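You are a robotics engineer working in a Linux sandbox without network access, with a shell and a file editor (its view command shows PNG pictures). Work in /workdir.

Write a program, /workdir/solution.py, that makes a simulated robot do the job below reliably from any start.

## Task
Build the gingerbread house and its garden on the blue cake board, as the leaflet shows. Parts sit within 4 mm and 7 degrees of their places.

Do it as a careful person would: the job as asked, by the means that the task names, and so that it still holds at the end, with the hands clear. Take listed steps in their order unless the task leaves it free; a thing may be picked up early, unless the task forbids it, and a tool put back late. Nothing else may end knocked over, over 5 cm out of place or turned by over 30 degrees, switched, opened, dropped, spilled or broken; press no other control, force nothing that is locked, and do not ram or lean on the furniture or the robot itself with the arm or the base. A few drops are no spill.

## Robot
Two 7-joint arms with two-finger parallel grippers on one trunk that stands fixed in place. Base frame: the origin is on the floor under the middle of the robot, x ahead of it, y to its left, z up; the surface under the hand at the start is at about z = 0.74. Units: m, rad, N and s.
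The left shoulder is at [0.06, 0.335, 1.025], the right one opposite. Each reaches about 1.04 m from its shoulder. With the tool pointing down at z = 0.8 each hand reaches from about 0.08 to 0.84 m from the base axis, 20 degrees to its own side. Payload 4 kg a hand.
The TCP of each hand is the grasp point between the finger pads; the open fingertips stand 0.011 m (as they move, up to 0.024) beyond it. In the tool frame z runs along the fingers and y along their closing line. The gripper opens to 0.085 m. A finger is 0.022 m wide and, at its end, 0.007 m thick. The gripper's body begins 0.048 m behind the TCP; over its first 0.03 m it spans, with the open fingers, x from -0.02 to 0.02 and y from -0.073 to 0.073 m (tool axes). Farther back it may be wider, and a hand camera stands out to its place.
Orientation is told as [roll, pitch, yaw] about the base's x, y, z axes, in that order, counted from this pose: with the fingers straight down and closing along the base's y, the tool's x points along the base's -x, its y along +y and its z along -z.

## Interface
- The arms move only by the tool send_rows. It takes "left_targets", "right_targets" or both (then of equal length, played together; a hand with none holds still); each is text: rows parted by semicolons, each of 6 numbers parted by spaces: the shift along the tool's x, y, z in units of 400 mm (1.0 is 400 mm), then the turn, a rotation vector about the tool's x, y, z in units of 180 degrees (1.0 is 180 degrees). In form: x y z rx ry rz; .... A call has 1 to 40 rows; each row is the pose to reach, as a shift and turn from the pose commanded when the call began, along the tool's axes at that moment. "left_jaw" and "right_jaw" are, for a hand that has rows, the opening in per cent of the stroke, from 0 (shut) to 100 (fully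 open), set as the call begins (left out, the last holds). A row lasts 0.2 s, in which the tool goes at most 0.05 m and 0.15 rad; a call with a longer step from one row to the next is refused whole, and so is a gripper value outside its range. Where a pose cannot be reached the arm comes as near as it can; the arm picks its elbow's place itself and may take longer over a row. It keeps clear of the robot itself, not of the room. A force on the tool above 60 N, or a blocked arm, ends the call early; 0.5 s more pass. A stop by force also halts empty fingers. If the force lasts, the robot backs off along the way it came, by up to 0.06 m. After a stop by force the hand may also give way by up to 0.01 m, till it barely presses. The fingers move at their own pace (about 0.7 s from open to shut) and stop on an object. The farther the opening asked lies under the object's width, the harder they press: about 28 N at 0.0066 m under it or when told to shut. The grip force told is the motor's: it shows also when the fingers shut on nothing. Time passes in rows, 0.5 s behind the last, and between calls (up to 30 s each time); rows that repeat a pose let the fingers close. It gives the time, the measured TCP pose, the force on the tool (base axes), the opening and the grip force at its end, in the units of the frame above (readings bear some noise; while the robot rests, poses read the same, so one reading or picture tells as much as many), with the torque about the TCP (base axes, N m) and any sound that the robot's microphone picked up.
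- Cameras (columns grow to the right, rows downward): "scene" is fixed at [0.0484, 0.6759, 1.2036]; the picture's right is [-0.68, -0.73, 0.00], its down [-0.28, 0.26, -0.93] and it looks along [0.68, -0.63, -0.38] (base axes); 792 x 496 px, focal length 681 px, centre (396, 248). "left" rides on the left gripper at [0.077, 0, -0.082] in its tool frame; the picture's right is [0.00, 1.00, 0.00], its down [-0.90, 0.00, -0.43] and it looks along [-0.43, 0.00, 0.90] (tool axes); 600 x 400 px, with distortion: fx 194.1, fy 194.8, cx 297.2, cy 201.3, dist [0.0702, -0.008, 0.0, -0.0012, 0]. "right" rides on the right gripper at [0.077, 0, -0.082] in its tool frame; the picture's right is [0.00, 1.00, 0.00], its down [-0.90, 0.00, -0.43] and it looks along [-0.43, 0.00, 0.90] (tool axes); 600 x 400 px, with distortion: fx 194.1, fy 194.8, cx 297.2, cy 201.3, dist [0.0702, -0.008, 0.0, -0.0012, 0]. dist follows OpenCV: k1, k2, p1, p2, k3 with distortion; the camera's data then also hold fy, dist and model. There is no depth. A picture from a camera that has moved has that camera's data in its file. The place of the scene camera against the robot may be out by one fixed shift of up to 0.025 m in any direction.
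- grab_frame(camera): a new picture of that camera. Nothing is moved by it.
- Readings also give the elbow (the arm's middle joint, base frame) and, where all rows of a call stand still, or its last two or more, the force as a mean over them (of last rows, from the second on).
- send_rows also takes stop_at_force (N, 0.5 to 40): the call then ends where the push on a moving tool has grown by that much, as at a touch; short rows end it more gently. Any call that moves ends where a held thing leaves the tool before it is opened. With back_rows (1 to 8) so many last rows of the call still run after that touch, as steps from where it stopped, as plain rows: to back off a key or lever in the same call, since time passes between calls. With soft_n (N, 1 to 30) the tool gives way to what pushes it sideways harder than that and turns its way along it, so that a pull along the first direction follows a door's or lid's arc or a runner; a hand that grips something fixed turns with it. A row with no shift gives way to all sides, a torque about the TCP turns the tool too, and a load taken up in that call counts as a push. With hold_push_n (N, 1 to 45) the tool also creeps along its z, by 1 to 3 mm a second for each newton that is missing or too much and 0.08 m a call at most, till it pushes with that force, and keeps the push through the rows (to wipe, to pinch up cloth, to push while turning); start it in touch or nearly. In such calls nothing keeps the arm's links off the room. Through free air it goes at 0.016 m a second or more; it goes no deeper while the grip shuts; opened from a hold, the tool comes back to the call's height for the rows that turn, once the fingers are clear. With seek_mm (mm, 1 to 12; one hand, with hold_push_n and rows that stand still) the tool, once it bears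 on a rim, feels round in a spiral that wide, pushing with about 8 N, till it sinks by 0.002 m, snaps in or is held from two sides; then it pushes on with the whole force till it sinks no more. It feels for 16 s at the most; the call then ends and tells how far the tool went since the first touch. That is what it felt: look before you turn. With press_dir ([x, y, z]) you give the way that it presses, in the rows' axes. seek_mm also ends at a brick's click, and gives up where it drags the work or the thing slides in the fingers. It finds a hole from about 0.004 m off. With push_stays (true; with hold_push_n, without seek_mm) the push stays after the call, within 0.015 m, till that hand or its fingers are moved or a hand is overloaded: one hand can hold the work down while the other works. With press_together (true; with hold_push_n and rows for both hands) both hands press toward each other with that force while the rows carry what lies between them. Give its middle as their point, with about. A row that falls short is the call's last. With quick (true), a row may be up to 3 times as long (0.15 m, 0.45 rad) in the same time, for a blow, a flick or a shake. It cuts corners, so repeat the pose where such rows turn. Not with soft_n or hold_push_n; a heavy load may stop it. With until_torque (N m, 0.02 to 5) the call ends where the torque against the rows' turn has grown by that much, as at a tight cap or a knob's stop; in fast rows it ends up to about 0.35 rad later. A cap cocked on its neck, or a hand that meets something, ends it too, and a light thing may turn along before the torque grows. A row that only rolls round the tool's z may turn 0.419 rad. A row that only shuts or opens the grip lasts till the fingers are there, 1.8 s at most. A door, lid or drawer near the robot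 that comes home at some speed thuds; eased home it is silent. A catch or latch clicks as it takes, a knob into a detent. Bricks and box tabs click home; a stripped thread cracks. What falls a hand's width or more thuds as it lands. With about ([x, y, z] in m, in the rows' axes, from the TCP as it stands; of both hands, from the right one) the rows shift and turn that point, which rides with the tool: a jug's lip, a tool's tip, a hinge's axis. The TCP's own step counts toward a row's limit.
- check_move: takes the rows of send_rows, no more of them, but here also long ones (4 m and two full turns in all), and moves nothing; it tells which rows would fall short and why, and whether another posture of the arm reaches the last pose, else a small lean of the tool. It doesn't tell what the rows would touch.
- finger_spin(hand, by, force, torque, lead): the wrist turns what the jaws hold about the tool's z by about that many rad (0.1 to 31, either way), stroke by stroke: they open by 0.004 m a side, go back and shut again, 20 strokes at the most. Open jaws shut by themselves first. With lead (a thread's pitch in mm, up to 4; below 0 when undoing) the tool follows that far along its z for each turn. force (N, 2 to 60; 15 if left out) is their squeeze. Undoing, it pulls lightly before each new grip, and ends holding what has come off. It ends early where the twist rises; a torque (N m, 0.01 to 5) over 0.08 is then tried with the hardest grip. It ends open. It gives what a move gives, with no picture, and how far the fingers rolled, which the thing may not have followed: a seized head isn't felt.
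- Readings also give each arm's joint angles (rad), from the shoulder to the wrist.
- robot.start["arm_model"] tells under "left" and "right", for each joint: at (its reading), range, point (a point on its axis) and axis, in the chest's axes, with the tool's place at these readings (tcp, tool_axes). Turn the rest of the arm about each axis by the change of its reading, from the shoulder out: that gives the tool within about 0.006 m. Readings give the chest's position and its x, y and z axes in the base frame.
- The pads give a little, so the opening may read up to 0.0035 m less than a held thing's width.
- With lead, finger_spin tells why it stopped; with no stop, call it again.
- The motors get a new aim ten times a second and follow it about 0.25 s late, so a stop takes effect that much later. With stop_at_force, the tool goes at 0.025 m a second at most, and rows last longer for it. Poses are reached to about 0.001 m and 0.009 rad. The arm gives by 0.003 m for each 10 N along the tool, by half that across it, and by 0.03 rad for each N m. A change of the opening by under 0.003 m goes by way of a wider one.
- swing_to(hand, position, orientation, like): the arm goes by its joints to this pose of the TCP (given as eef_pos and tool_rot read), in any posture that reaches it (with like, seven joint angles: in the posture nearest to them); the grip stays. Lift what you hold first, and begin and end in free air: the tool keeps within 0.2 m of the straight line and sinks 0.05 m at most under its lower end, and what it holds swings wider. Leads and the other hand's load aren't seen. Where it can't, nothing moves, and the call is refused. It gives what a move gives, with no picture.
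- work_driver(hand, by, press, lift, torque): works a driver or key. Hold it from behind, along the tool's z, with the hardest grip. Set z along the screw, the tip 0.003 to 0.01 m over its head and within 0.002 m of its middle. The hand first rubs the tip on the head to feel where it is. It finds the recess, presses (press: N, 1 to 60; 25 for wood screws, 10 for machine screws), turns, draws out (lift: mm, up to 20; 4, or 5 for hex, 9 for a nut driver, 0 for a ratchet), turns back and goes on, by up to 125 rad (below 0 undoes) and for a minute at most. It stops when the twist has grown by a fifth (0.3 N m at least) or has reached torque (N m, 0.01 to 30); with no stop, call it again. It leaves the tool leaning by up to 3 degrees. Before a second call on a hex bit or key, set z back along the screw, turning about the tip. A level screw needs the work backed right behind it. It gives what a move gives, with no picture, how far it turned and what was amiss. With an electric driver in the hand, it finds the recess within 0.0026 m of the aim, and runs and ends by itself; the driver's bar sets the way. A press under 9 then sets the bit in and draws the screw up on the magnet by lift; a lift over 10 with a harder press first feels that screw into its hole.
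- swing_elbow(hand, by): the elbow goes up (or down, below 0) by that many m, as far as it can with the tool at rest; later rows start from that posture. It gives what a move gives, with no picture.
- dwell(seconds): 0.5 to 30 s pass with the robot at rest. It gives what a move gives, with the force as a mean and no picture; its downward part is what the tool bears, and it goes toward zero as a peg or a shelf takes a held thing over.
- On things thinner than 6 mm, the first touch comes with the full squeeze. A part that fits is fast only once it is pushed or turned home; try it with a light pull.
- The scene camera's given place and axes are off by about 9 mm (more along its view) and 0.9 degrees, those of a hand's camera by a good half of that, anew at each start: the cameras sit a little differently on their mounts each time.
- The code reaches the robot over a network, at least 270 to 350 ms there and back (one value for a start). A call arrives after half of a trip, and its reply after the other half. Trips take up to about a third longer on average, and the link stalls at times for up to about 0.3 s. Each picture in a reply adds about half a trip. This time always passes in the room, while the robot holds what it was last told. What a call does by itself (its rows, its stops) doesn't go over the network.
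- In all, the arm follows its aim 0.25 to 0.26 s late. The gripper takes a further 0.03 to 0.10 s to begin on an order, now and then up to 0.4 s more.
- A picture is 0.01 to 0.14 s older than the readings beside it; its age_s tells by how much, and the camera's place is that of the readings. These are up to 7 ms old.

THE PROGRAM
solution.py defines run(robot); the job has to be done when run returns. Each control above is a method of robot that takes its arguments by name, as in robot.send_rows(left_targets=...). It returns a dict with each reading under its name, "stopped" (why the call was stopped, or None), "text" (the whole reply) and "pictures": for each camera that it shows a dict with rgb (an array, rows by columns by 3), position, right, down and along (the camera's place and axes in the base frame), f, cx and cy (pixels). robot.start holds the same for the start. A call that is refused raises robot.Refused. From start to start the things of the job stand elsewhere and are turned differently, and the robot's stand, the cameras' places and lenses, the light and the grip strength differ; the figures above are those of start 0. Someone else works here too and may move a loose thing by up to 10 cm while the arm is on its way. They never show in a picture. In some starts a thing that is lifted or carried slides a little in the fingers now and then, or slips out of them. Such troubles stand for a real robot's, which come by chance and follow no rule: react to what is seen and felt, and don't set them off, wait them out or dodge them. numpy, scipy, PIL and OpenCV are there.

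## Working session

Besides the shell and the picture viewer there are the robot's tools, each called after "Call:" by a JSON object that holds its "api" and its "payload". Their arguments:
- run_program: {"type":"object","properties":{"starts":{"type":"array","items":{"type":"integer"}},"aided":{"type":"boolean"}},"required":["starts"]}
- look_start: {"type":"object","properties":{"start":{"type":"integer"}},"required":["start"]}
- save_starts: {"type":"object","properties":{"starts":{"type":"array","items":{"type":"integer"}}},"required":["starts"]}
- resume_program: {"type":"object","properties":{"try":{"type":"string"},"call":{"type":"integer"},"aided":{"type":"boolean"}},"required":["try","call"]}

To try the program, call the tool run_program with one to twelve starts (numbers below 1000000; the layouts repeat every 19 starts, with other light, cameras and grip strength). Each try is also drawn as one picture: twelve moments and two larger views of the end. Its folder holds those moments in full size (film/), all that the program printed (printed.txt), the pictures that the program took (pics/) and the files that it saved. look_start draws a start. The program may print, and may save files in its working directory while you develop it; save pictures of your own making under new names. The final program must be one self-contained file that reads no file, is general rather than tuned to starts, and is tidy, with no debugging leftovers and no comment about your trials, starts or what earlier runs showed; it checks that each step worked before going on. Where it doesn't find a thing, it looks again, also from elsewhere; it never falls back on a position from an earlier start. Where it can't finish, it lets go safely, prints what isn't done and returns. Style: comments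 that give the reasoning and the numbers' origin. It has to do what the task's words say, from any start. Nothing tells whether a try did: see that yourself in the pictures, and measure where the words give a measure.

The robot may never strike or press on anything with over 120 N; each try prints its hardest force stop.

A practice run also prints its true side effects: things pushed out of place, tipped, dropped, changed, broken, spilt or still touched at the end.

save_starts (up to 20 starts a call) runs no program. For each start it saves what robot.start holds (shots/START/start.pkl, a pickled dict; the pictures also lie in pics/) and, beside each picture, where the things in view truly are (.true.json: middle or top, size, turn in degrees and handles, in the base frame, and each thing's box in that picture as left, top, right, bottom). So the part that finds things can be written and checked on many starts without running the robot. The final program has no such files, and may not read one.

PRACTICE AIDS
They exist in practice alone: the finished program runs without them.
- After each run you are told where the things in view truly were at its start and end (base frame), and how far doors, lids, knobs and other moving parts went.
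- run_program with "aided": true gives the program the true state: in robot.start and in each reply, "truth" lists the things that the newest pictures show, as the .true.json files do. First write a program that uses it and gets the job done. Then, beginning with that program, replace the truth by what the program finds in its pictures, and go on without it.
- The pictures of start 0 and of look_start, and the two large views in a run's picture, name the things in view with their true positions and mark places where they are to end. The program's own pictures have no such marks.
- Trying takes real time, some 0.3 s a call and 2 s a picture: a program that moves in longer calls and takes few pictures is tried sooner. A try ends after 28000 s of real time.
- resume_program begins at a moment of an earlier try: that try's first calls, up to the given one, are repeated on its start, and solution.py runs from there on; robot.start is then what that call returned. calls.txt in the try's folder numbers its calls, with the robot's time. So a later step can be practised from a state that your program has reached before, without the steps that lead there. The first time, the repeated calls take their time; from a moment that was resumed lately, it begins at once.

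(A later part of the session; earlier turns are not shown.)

```bash
cd /workdir && wc -l src/* && ls exp && cat build.py
```

```text
    30 src/00_head.py
    96 src/10_geometry.py
   320 src/20_shapes.py
   285 src/30_vision.py
   274 src/40_search.py
   284 src/50_arm.py
   198 src/60_grasps.py
   276 src/70_scene.py
   472 src/80_job.py
  2235 total
base.py
c1.py
c2.py
c3.py
c4.py
c5.py
c6.py
c7.py
cam.py
dall.sh
dev.py
dry.py
e1.py
e2.py
e3.py
e4.py
e5.py
ed.py
emu.py
fall.py
far.py
fb2.py
fb3.py
fb4.py
fb5.py
fdraw.py
fev.py
fev2.py
fitboard.py
g1.py
g2.py
hooks.py
k1.py
kin.py
l1.py
l2.py
l3.py
l4.py
l5.py
l6.py
l7.py
l8.py
lay.py
lg.sh
m1.py
m2.py
mid.py
mont.py
o1.py
o2.py
o3.py
p1.py
q1.py
r1.py
raw.py
rng.sh
s1.py
s10.py
s2.py
s3.py
s4.py
s5.py
s6.py
s7.py
s8.py
s9.py
show.py
sw.py
t1.py
tr.py
why.py
import glob,sys
s=''.join(open(f).read() for f in sorted(glob.glob('/workdir/src/*.py')))
for f in sys.argv[1:]: s+='\n\n'+open(f).read()
compile(s,'solution.py','exec'); open('/workdir/solution.py','w').write(s); print(len(s.splitlines()),'lines')
```

```bash
cd /workdir && cat src/80_job*
```

```text
# ----------------------------------------------------------------------------------------- job

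# The leaflet's steps, with each part's place on the board; within a step the order is free. The places
# follow from the beads and the parts' sizes: a roof panel lies on the gables' slopes, against their hooks.
STEPS = [[(WALL, shift((36 * side, 25, 0)) @ spin(90)) for side in (-1, 1)],
         [(DOOR, shift((0, -17, 0))), (WINDOW, shift((0, 67, 0)))],
         [(ROOF, shift((30.3 * side, 25, 72.7)) @ spin(45 * side, Y) @ spin(90, X)) for side in (-1, 1)],
         [(CHIMNEY, shift((0, 25, 92.9)))],
         [(FORKED, shift((108 * side, 30, 0))) for side in (-1, 1)],
         [(POINTED, shift((108 * side, 30, 0)) @ spin(90)) for side in (-1, 1)],
         [(LOLLIPOP, shift((80 * side, -35, 0))) for side in (-1, 1)],
         [(GATE, shift((0, -80, 0)))] + [(FENCE, shift((90 * side, -80, 0))) for side in (-1, 1)]]
HANDOVER = 3    # the cost of a handover, in the units of the grasps' costs
AIMLESS = 30    # and that of taking a part with no plan for the rest


class Job(Scene):
    """Takes the parts to their places."""

    def __init__(self, robot):
        super().__init__(robot)
        self.fewest, self.failures = np.inf, 0      # the fewest open places so far, and the troubles since
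        self.attempts, self.draws = 0, 0            # to pass a part on since it was gripped; to draw the board nearer

    def misfit(self, body, place):
        """How far a part is from a place on the board; 1 is the task's limit of 4 mm or 7 degrees.

        A lollipop either stands upright in its ring or leans on it by a little over 7 degrees. Its
        ball, which is then 6 mm aside, tells which far better than its thin stick does.
        """
        errors = inv(self.board.pose @ place @ body.shape.alike) @ body.place()
        points = np.array([NONE, body.shape.middle])
        if body.shape is LOLLIPOP:
            foot, ball = norm(carried(errors[0], LOLLIPOP.keys) - LOLLIPOP.keys, axis=1)
            return max(foot / 10, ball / 4)
        angles = np.degrees(norm(twist(errors)[:, 3:], axis=1))
        return np.maximum(norm(carried(errors, points) - points, axis=-1).max(1) / 4, angles / 7).min()

    def open_places(self):
        """For each step its places that have no part yet, the farthest first. A part once accepted has all the limit."""
        for body in self.parts():
            body.seat = next((place for step in STEPS for shape, place in step if shape is body.shape
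                              and self.misfit(body, place) < (1.1 if body.seat is place else .9)), None)
        return [sorted([(shape, place) for shape, place in step if not any(body.seat is place for body in self.parts())],
                       key=lambda pair: -(self.board.pose @ pair[1])[0, 3]) for step in STEPS]

    def recount(self, point):
        """Also looks closely at each part that is near its place but seems not to sit; far pictures may mislead."""
        super().recount(point)
        for (shape, place), body in itertools.product(sum(self.open_places(), []), self.parts()):
            if body.shape is shape and body.seat is None and self.misfit(body, place) < 2.5:
                body.loosen(2.5, .05)
                self.inspect(self.nearer_arm(body.middle()), body, .7)
                body.seat = place if self.misfit(body, place) < 1 else None

    def holder(self):
        return next((arm for arm in self.arms if arm.held), None)

    # Planning.

    def sites(self, shape, poses, but, wider=0):
        return {arm: Site(arm, shape, poses, self.things(but), self.table, grasps(shape), wider) for arm in self.arms}

    def sources(self, body):
        """Where each arm can take a part. A standing plate may be leaned a little by the fingers, for more reach."""
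        standing = body.shape not in (ROOF, CHIMNEY, LOLLIPOP) and body.pose[2, 2] > .99 and body.seat is None
        leans = np.array([0, -3, 3, -6, 6] if standing else [0])
        return self.sites(body.shape, body.pose @ spin(leans, X), body, 2 * body.shape.box[1, 2] * np.radians(abs(leans)))

    def choose(self, shape, sources, targets):
        """The cost, number and arm of the best grasp: one that serves at the place too, else one that allows a handover."""
        grips, widths, own = grasps(shape)

        def varied(size):
            return own + size * (1 + unit(grips[:, :3, 2] + grips[:, :3, 3] / 60) @ unit(RANDOM.normal(size=3)))

        costs = varied(min(self.failures, 3) / 2)       # what has failed is tried otherwise
        plans = [(*cheapest(costs, [source, targets[arm]]), arm) for arm, source in sources.items()]
        for size, (arm, source) in itertools.product((0, 1.5, 3, 3, 5), sources.items()):
            if min(plan[0] for plan in plans) > HANDOVER + 2 + size and np.isfinite(source.least).any():
                cost, last = cheapest(varied(size), [targets[arm.other]])
                if cost < np.inf:
                    cost, first = cheapest(costs, [source, Meeting(shape, grips[last], widths[last])], 400)
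                    plans.append((cost + HANDOVER + own[last] + targets[arm.other].cost(last), first, arm))
        if min(plan[0] for plan in plans) == np.inf:
            plans = [(*cheapest(costs + AIMLESS, [source]), arm) for arm, source in sources.items()]
        return min(plans, key=lambda plan: plan[0])

    def easiest(self, body, holds, things, floor):
        """The cost, number and site of the best of these grasps of a body, whatever is to follow."""
        sites = [Site(arm, body.shape, body.pose[None], things, floor, holds) for arm in self.arms]
        costs = holds[2] + RANDOM.uniform(0, min(self.failures, 3), len(holds[2]))
        return min([(*cheapest(costs, [site]), site) for site in sites], key=lambda plan: plan[0])

    def hemmer(self, body, holds):
        """The part that must go first so that a hand gets at this one, of the latest step that helps; or None."""
        near = [other for other in self.parts() if other is not body and norm(other.middle() - body.middle()) < 130]
        near.sort(key=lambda other: -PARTS.index(other.shape) if other.seat is not None else -np.inf)
        for count, other in enumerate(near, 1):
            if self.easiest(body, holds, self.things(body, *near[:count]), self.table)[0] < np.inf:
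                return self.blocker(other.shape, other.pose, [other, body]) or other
        return None

    def landing(self, arm, goals):
        """What it costs to put the held part at one of the poses as it now lies in the hand, which is best, and its lift."""
        site = Site(arm, arm.held.shape, goals, self.things(), self.table, (inv(arm.held.pose)[None], [arm.width]))
        return site.cost(0), site.best[0][1], site.lift

    def spots(self, count):
        """Random points on the table; it surely lies between the corners of the board and the racks."""
        corners = np.vstack([carried(body.pose, body.shape.keys) for body in self.bodies if body.shape in BASES])
        a, b = RANDOM.choice(corners, (2, count))
        return (a + (b - a) * RANDOM.uniform(.1, .9, (count, 1))) * (1, 1, 0) + self.table * Z

    def stations(self, giver, grip, width):
        """Yields poses of the giver's tool at which the other hand can take over: low, and not above the board."""
        count, body, taker = 20000, giver.held, giver.other
        second = body.pose @ grip
        places = self.spots(count) + np.outer(RANDOM.uniform(70, 260, count), Z)
        turns = frame(RANDOM.normal(0, .35, (count, 3)) - Z, RANDOM.normal(size=(count, 3)), places)
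        tools = turns @ inv(frame(Z + second[:3, 2], second[:3, 2], carried(body.pose, body.shape.middle[None])[0]))
        cost = sum(np.maximum(arm.strain(at), arm.strain(backed(at, 1.5))) for arm, at in ((giver, tools), (taker, tools @ second)))
        cost += (places[:, 2] - self.table) / 150 + ramp(norm((places - self.board.pose[:3, 3])[:, :2], axis=1), 200, 100)
        for tool in tools[np.argsort(cost)[:min(600, np.isfinite(cost).sum())]]:
            seconds = backed(tool @ second, [0, 1])
            rooms = giver.room(backed(tool, [0, 1]), self.things(), self.table, 2, seconds).min(0)
            least = min(rooms[0], gap(gripper(opening(width)), seconds, self.things(), self.table, 2).min())
            if least > 14 and rooms[2] > 40 and not giver.crossed(tool[None], seconds)[0]:
                yield tool

    # Handling.

    def expect_slide(self, arm):
        """The pads keep a part from moving across them, but it may have slid or turned between them."""
        pads = inv(arm.held.pose) @ shift((0, 0, fingertip(arm.width) - 8))
        arm.held.doubt = seen_from(pads, spreads((4, 1, 4), (.06, .12, .06)))

    def take(self, arm, body, grip, width, wider=0, lean=np.eye(4)):
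        """Shuts the hand on a part, looking on the way whether it is still there."""
        before, views = body.place(), []
        arm.jaws(opening(width + wider))
        for share in (2.5, 1):
            tool = arm.within(backed(before @ lean @ grip, share))
            if share == 1 or arm.strain(tool) < np.inf and arm.room(tool[None], self.things(), self.table)[0, 0] > 12:
                self.go(arm, tool)
                views = [arm.picture()]
                self.audit(views)
        body.doubt = body.doubt + seen_from(shift(body.shape.middle), spreads(1, .01))
        seen = measure(body, views, self.bodies) or credit(body, views, self.bodies)[0] > .2
        if not seen or body.shape.apart(body.place(), before) > 4:
            raise Trouble(f'the {body.shape.name} is not where the hand was to take it', body.middle())
        tool = body.place() @ lean @ grip
        arm.settle(backed(tool))
        try:
            if not arm.line(tool, 5, stop_at_force=7):
                arm.settle(tool)
            elif norm((arm.tool - tool)[:3, 3]) < 2.5:      # a fingertip is on the table
                arm.line(shift(1.5 * Z) @ arm.tool)
            else:
                raise Trouble(f'the hand met something on its way to the {body.shape.name}', body.middle())
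            arm.jaws(0)
            if not -4 < arm.width - width < 2.5:
                raise Trouble(f'the fingers shut to {arm.width:.1f} mm on the {body.shape.name}, not {width:.1f}', body.middle())
        except Trouble:
            arm.jaws(opening(width + wider))
            arm.line(backed(tool), 8)
            raise
        off = (inv(arm.tool) @ tool)[:3, 3] * (1, 0, 1)     # the fingers centre the part between them
        arm.held, body.arm, body.pose, body.seat = body, arm, shift(off) @ inv(grip), None
        self.expect_slide(arm)
        self.attempts = 0

    def let_go(self, arm, at_first=0):
        """Opens the hand, at first by only so many mm, and draws it back."""
        body, arm.held, width = arm.held, None, arm.width
        if body.arm is arm:
            body.arm, body.pose = None, body.place()
        arm.jaws(width + at_first)
        arm.jaws(opening(width + 1))
        if arm.line(backed(arm.tool), 6):
            raise Trouble(f'the {arm.name} hand met something as it left the {body.shape.name}', body.middle())

    def seize(self, body, site, k):
        """Takes a body by grasp k of a site."""
        twin = site.best[k][1]
        self.make_room(site.arm, shift(np.outer((0, site.lift), Z)) @ site.tools[twin, k])
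        self.take(site.arm, body, site.grips[k], site.widths[k], site.wider[twin], inv(body.pose) @ site.poses[twin])

    def pick(self, bodies, goals, depth=0):
        """Takes up the one of these like parts that is easiest to bring to one of the goals.

        A fallen part is taken in any way that holds it, and one that is hemmed in is first freed of a neighbour.
        """
        shape, plans = bodies[0].shape, []
        for body in bodies:
            if blur_of(shape, body.doubt) > 1.2:
                body.loosen(3, .06)
                self.inspect(self.nearer_arm(body.middle()), body, .8)
            sources = self.sources(body)
            cost, k, arm = self.choose(shape, sources, self.sites(shape, goals, body))
            plans.append((cost, k, sources[arm], body))
            if cost < 2:
                break
        cost, k, site, body = min(plans, key=lambda plan: plan[0])
        if cost > AIMLESS + 6 or cost > 8 and self.failures > 3:
            holds = rough_grasps(shape, body.pose, self.arms)
            rough = self.easiest(body, holds, self.things(body), self.table)
            if rough[0] < cost - AIMLESS or rough[0] < np.inf and self.failures > 3 and RANDOM.random() < .5:
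                cost, k, site = rough
        if cost == np.inf:
            neighbour = depth < 2 and self.hemmer(body, holds)
            if not neighbour:
                raise Trouble(f'no hand can take the {shape.name} where it lies', body.middle())
            return self.pick([neighbour], self.board.pose @ self.aside(neighbour) @ neighbour.shape.alike, depth + 1)
        self.seize(body, site, k)
        if site.arm.line(shift(site.lift * Z) @ site.arm.tool, 6):
            raise Trouble(f'the {shape.name} does not come free')

    def hand_over(self, giver, grip, width):
        body, taker = giver.held, giver.other
        self.park(taker)
        if not any(self.reach(giver, tool) for tool in itertools.islice(self.stations(giver, grip, width), 5)):
            raise Trouble(f'there is no room to hand the {body.shape.name} over')
        self.expect_slide(giver)
        self.inspect(taker, body, .7, [giver.picture()])
        tool = body.place() @ grip
        if Meeting(body.shape, inv(body.pose), giver.width).room(grip, width) > 1 and taker.strain(backed(tool, [0, 1])).max() < np.inf:
            self.take(taker, body, grip, width)
            self.let_go(giver)

    def put(self, arm, place, exact):
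        """Holds the part over its place, measures it against the board, lowers it by touch and lets go if it sits."""
        body, eye = arm.held, arm.other

        def stops(goals):
            cost, twin, lift = self.landing(arm, goals)
            if cost == np.inf:
                raise Trouble(f'the {body.shape.name} cannot be set down as it lies in the hand')
            tool = goals[twin] @ inv(body.pose)
            return np.array([shift(lift * Z) @ tool, tool, backed(tool)])

        busy = stops(self.board.pose @ place @ body.shape.alike)
        self.make_room(arm, busy)
        self.go(arm, busy[0])
        self.expect_slide(arm)
        if exact or self.attempts < 6:
            views = self.inspect(eye, body, .65, [arm.picture()], busy)
            self.audit(views)
            if not self.follow(self.board, views):
                raise Trouble('the cake board is not where it was', self.board.middle())
            # Fitted together, part and board share what is left of the cameras' errors.
            self.expect_slide(arm)
            self.board.loosen((3, 3, .4), (.001, .001, .02))
            fit(views, [self.board, body], self.bodies, (2, 2, 2))
        goals = self.board.pose @ place @ body.shape.alike
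        turns = norm(twist(inv(goals) @ body.place())[:, 3:], axis=1)
        if turns.min() > .3:
            raise Trouble(f'the {body.shape.name} has turned so far in the fingers that the hand must come anew')
        busy = above, tool, _ = stops(goals[turns < turns.min() + .15])
        if np.any(eye.room(eye.tool[None], [], self.table, 1, busy) < MARGINS / 2):
            self.park(eye)
        arm.settle(above)
        self.lower(arm, tool, 1.5 if exact else 40)
        try:
            if exact:
                self.confirm(arm, place, busy)
        except Trouble:
            arm.line(above, 4)
            raise
        if exact and body.shape is LOLLIPOP:
            # A push of 3 mm at the ball tips it. So the stick is first freed of the board, and the
            # fingers open just enough to let it drop between them.
            arm.line(shift(1.5 * Z) @ arm.aim)
            self.let_go(arm, 3.3)
        else:
            self.let_go(arm)
        body.loosen(1.2, .03)
        views = [eye.picture(), arm.picture()]
        self.follow(self.board, views)
        self.audit(views)
        if not measure(body, views, self.bodies) or blur_of(body.shape, body.doubt) > 1.5 or exact and self.misfit(body, place) > .6:
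            body.loosen(1.5, .04)
            self.inspect(arm, body, .7, views)
        if exact and self.misfit(body, place) > .9:
            raise Trouble(f'the {body.shape.name} does not sit', body.middle())

    def confirm(self, arm, place, busy):
        """Makes sure that the part in the hand has gone home, and has not just turned in the fingers."""
        body, eye = arm.held, arm.other
        self.expect_slide(arm)
        known, views = (body.pose, body.doubt), [eye.picture(), arm.picture()]
        self.follow(self.board, views)
        if not measure(body, views, self.bodies) or blur_of(body.shape, body.doubt) > 2:
            body.pose, body.doubt = known
            self.inspect(eye, body, 1.4, views, busy)
        if self.misfit(body, place) > .75 or blur_of(body.shape, body.doubt) > 2.5 + self.failures:
            raise Trouble(f'the {body.shape.name} did not go home')

    def lower(self, arm, tool, beyond):
        """Lowers the held part to where the tool is at this pose, or so many mm beyond, till it touches.

        The last 3 mm go so slowly that the arm's lag adds only 4 N.
        """
        entry = headroom(arm.held.shape, tool @ arm.held.pose, self.things(), self.table, 2.5)
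        for height, step, force in ((entry, 4, 7), (3, 2.5, 7), (-beyond, 1, 4)):
            if height <= entry and arm.line(shift(height * Z) @ tool, step, stop_at_force=force):
                return

    def bring(self, bodies, place, exact=True):
        """The next move in bringing one of these like parts to a place: picking up, handing over or putting down."""
        shape, arm = bodies[0].shape, self.holder()
        goals = self.board.pose @ place @ shape.alike
        if not arm:
            return self.pick(bodies, goals)
        direct = self.landing(arm, goals)[0] + 2 * self.attempts
        self.attempts += 1
        if direct > 2 * HANDOVER + 1 and self.attempts < 5:
            meeting = Meeting(shape, inv(arm.held.pose), arm.width)
            cost, k, _ = self.choose(shape, {arm.other: meeting}, self.sites(shape, goals, arm.held))
            if cost + HANDOVER < min(direct, AIMLESS):
                return self.hand_over(arm, meeting.grips[k], meeting.widths[k])
        if direct > AIMLESS / 2 and exact:      # it is put down, to be taken up in another way
            place, exact = self.aside(arm.held), False
        self.put(arm, place, exact)

    def aside(self, body):
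        """A free place beside the board where a part can rest, if it is held then as it lies in the hand.

        One that lies askew in the hand may also be set down on its lowest corner, to sink flat from there.
        """
        shape, count = body.shape, 400
        tilts = {ROOF: [90], LOLLIPOP: [79]}.get(shape, [0, 0, 90])
        rests = spin(RANDOM.choice(tilts, count), X)
        askew = (np.arange(count) % 4 == 0) & bool(body.arm)
        rests[askew] = pose(body.place()[:3, :3])
        poses = spin(RANDOM.uniform(0, 360, count)) @ rests
        poses = shift(self.spots(count) + np.outer(3 * askew - carried(poses, shape.skin)[..., 2].min(1), Z)) @ poses
        free = np.flatnonzero(gap(shape, poses, self.things(body), every=3) >= 15)
        if not len(free):
            raise Trouble(f'there is no room to put the {shape.name} aside')
        hands = frame(-Z, X, poses[free, :3, 3] + 30 * Z)
        free = free[np.argsort(gap(gripper(40), hands, self.things(body), every=9) < 15, kind='stable')][:30]
        costs = [self.landing(body.arm, at @ shape.alike)[0] if body.arm else 0 for at in poses[free]]
        return inv(self.board.pose) @ poses[free[np.argmin(costs + np.where(askew, 8, -2 * poses[:, 2, 2])[free])]]

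    def blocker(self, shape, at, but):
        """The part that must go first so that a shape can sink to this pose or rise from it; None if there is none."""
        column = shift(np.outer(np.arange(2, 100, 4), Z)) @ at
        for body in sorted(self.parts(), key=lambda body: -body.middle()[2]):
            loose = body.seat is None
            there = body.pose if loose else self.board.pose @ body.seat
            if body not in but and gap(shape, column, [(body.shape, there)]).min() < (0 if loose else -2.5):
                return self.blocker(body.shape, there, [*but, body]) or body
        return None

    def draw_board(self, places):
        """Draws the board nearer by a lollipop's ring if it is so far that a hand would have to lean into the house.

        That begins with places 770 mm ahead. It comes at most 40 mm nearer than it stood at first, to stay within 5 cm.
        """
        board, before = self.board, self.board.pose
        if max((before @ place)[0, 3] for _, place in places) < 770 or self.draws > 3:
            return False
        others = [(body.shape, body.pose) for body in self.bodies if not self.over(board, before, body.middle())]
        gaps = gap(BOARD, shift(np.outer(np.arange(0, self.first_place[0] - before[0, 3] - 41, -5), X)) @ before, others)
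        way = 5 * np.cumprod(gaps[1:] > np.minimum(gaps[:1] - 1, 5)).sum()
        if way < 15:
            return False
        # The pads' lowest corner stays 2 mm above the board. A ring in line with the board's middle turns it least.
        rings, yaws, leans = zip(*itertools.product([place for _, place in STEPS[6]], range(0, 360, 15), range(-30, 31, 10)))
        tips = shift(np.outer(2 + 11 * abs(np.sin(np.radians(leans))), Z)) @ rings @ spin(yaws) @ spin(leans, Y) @ frame(-Z, X)
        holds = tips @ shift(-fingertip(15) * Z), np.full(len(tips), 15), abs((before @ tips - before)[:, 1, 3]) / 40
        cost, k, site = self.easiest(board, holds, self.things(board), before[2, 3])
        self.draws += 1
        if cost < np.inf:
            self.seize(board, site, k)
            try:
                site.arm.line(shift(-way * X) @ site.arm.aim, 3, stop_at_force=20)
            finally:
                self.let_go(site.arm)
                self.carry(board, before)
            self.recount(board.middle())
        return True

    def advance(self):
        """Makes the next move; returns False when all parts sit."""
        places = sum(self.open_places(), [])
        if len(places) < self.fewest:
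            self.fewest, self.failures = len(places), 0
        if not places:
            return False
        self.unwind()
        (shape, place), arm = places[0], self.holder()
        if not arm and self.draw_board(places):
            return True
        strays = [body for body in self.parts() if body.seat is None and self.over(self.board, self.board.pose, body.middle(), 10)]
        likes = [arm.held] if arm else [body for body in strays if body.shape is shape][:1]
        likes = likes or [body for body in self.parts() if body.shape is shape and body.seat is None]
        if not likes:
            raise Trouble(f'no {shape.name} is in sight', self.board.middle())
        obstacle = self.blocker(shape, self.board.pose @ place, likes)
        if not arm:
            obstacle = (self.blocker(shape, likes[0].pose, likes[:1]) or obstacle
                        or next((body for body in strays if body.shape is not shape), None))
        if arm and (obstacle or arm.held.shape is not shape):
            self.bring(likes, self.aside(arm.held), exact=False)
        elif obstacle:
            self.bring([obstacle], self.aside(obstacle), exact=False)
        else:
            self.bring(likes, place)
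        return True

    def recover(self, trouble):
        """Finds out how things stand after a trouble."""
        for arm in self.arms:
            if arm.held:
                body, arm.held = arm.held, None
                arm.jaws(0)     # so that the fingers have had time to shut, if they are empty
                if arm.width > 3:
                    arm.held = body
                else:
                    self.bodies.remove(body)
        self.unwind()
        if trouble.point is not None or self.missing():
            self.recount(self.board.middle() if trouble.point is None else trouble.point)

    def build(self):
        """Goes on till a last look shows all parts seated, or till too much has failed in a row."""
        trouble, checked = None, False
        while self.failures < 14:
            try:
                if not self.known:
                    self.explore()
                elif trouble:
                    self.recover(trouble)
                trouble = None
                if self.advance():
                    checked = False
                    self.failures += .2     # so that moves which lead nowhere come to an end too
                elif checked:
                    return
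                else:
                    self.recount(self.board.middle())
                    checked = True
            except Exception as error:      # a sum that fails must not leave a part in the hand either
                print(f'Trouble: {error}.')
                trouble = error if isinstance(error, Trouble) else Trouble(str(error))
                self.failures += 1

    def finish(self):
        """Puts down what is still held, takes both hands away and tells what is not done."""
        for arm in self.arms:
            for _ in range(3):
                with suppress(Trouble):
                    if arm.held:
                        self.put(arm, self.aside(arm.held), exact=False)
            with suppress(Trouble):
                if arm.held:    # with no way to a free place, it is set on whatever is below
                    arm.line(shift((self.table - arm.tool[2, 3]) * Z) @ arm.tool, 3, stop_at_force=4)
                    self.let_go(arm)
        for arm in self.arms * 2:
            with suppress(Trouble):
                self.park(arm)
        names = [shape.name for step in (self.open_places() if self.known else STEPS) for shape, _ in step]
        print('Not in place: ' + ', '.join(names) + '.' if names else 'All parts sit in their places.')


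def run(robot):
    job = Job(robot)
    job.build()
    job.finish()
```

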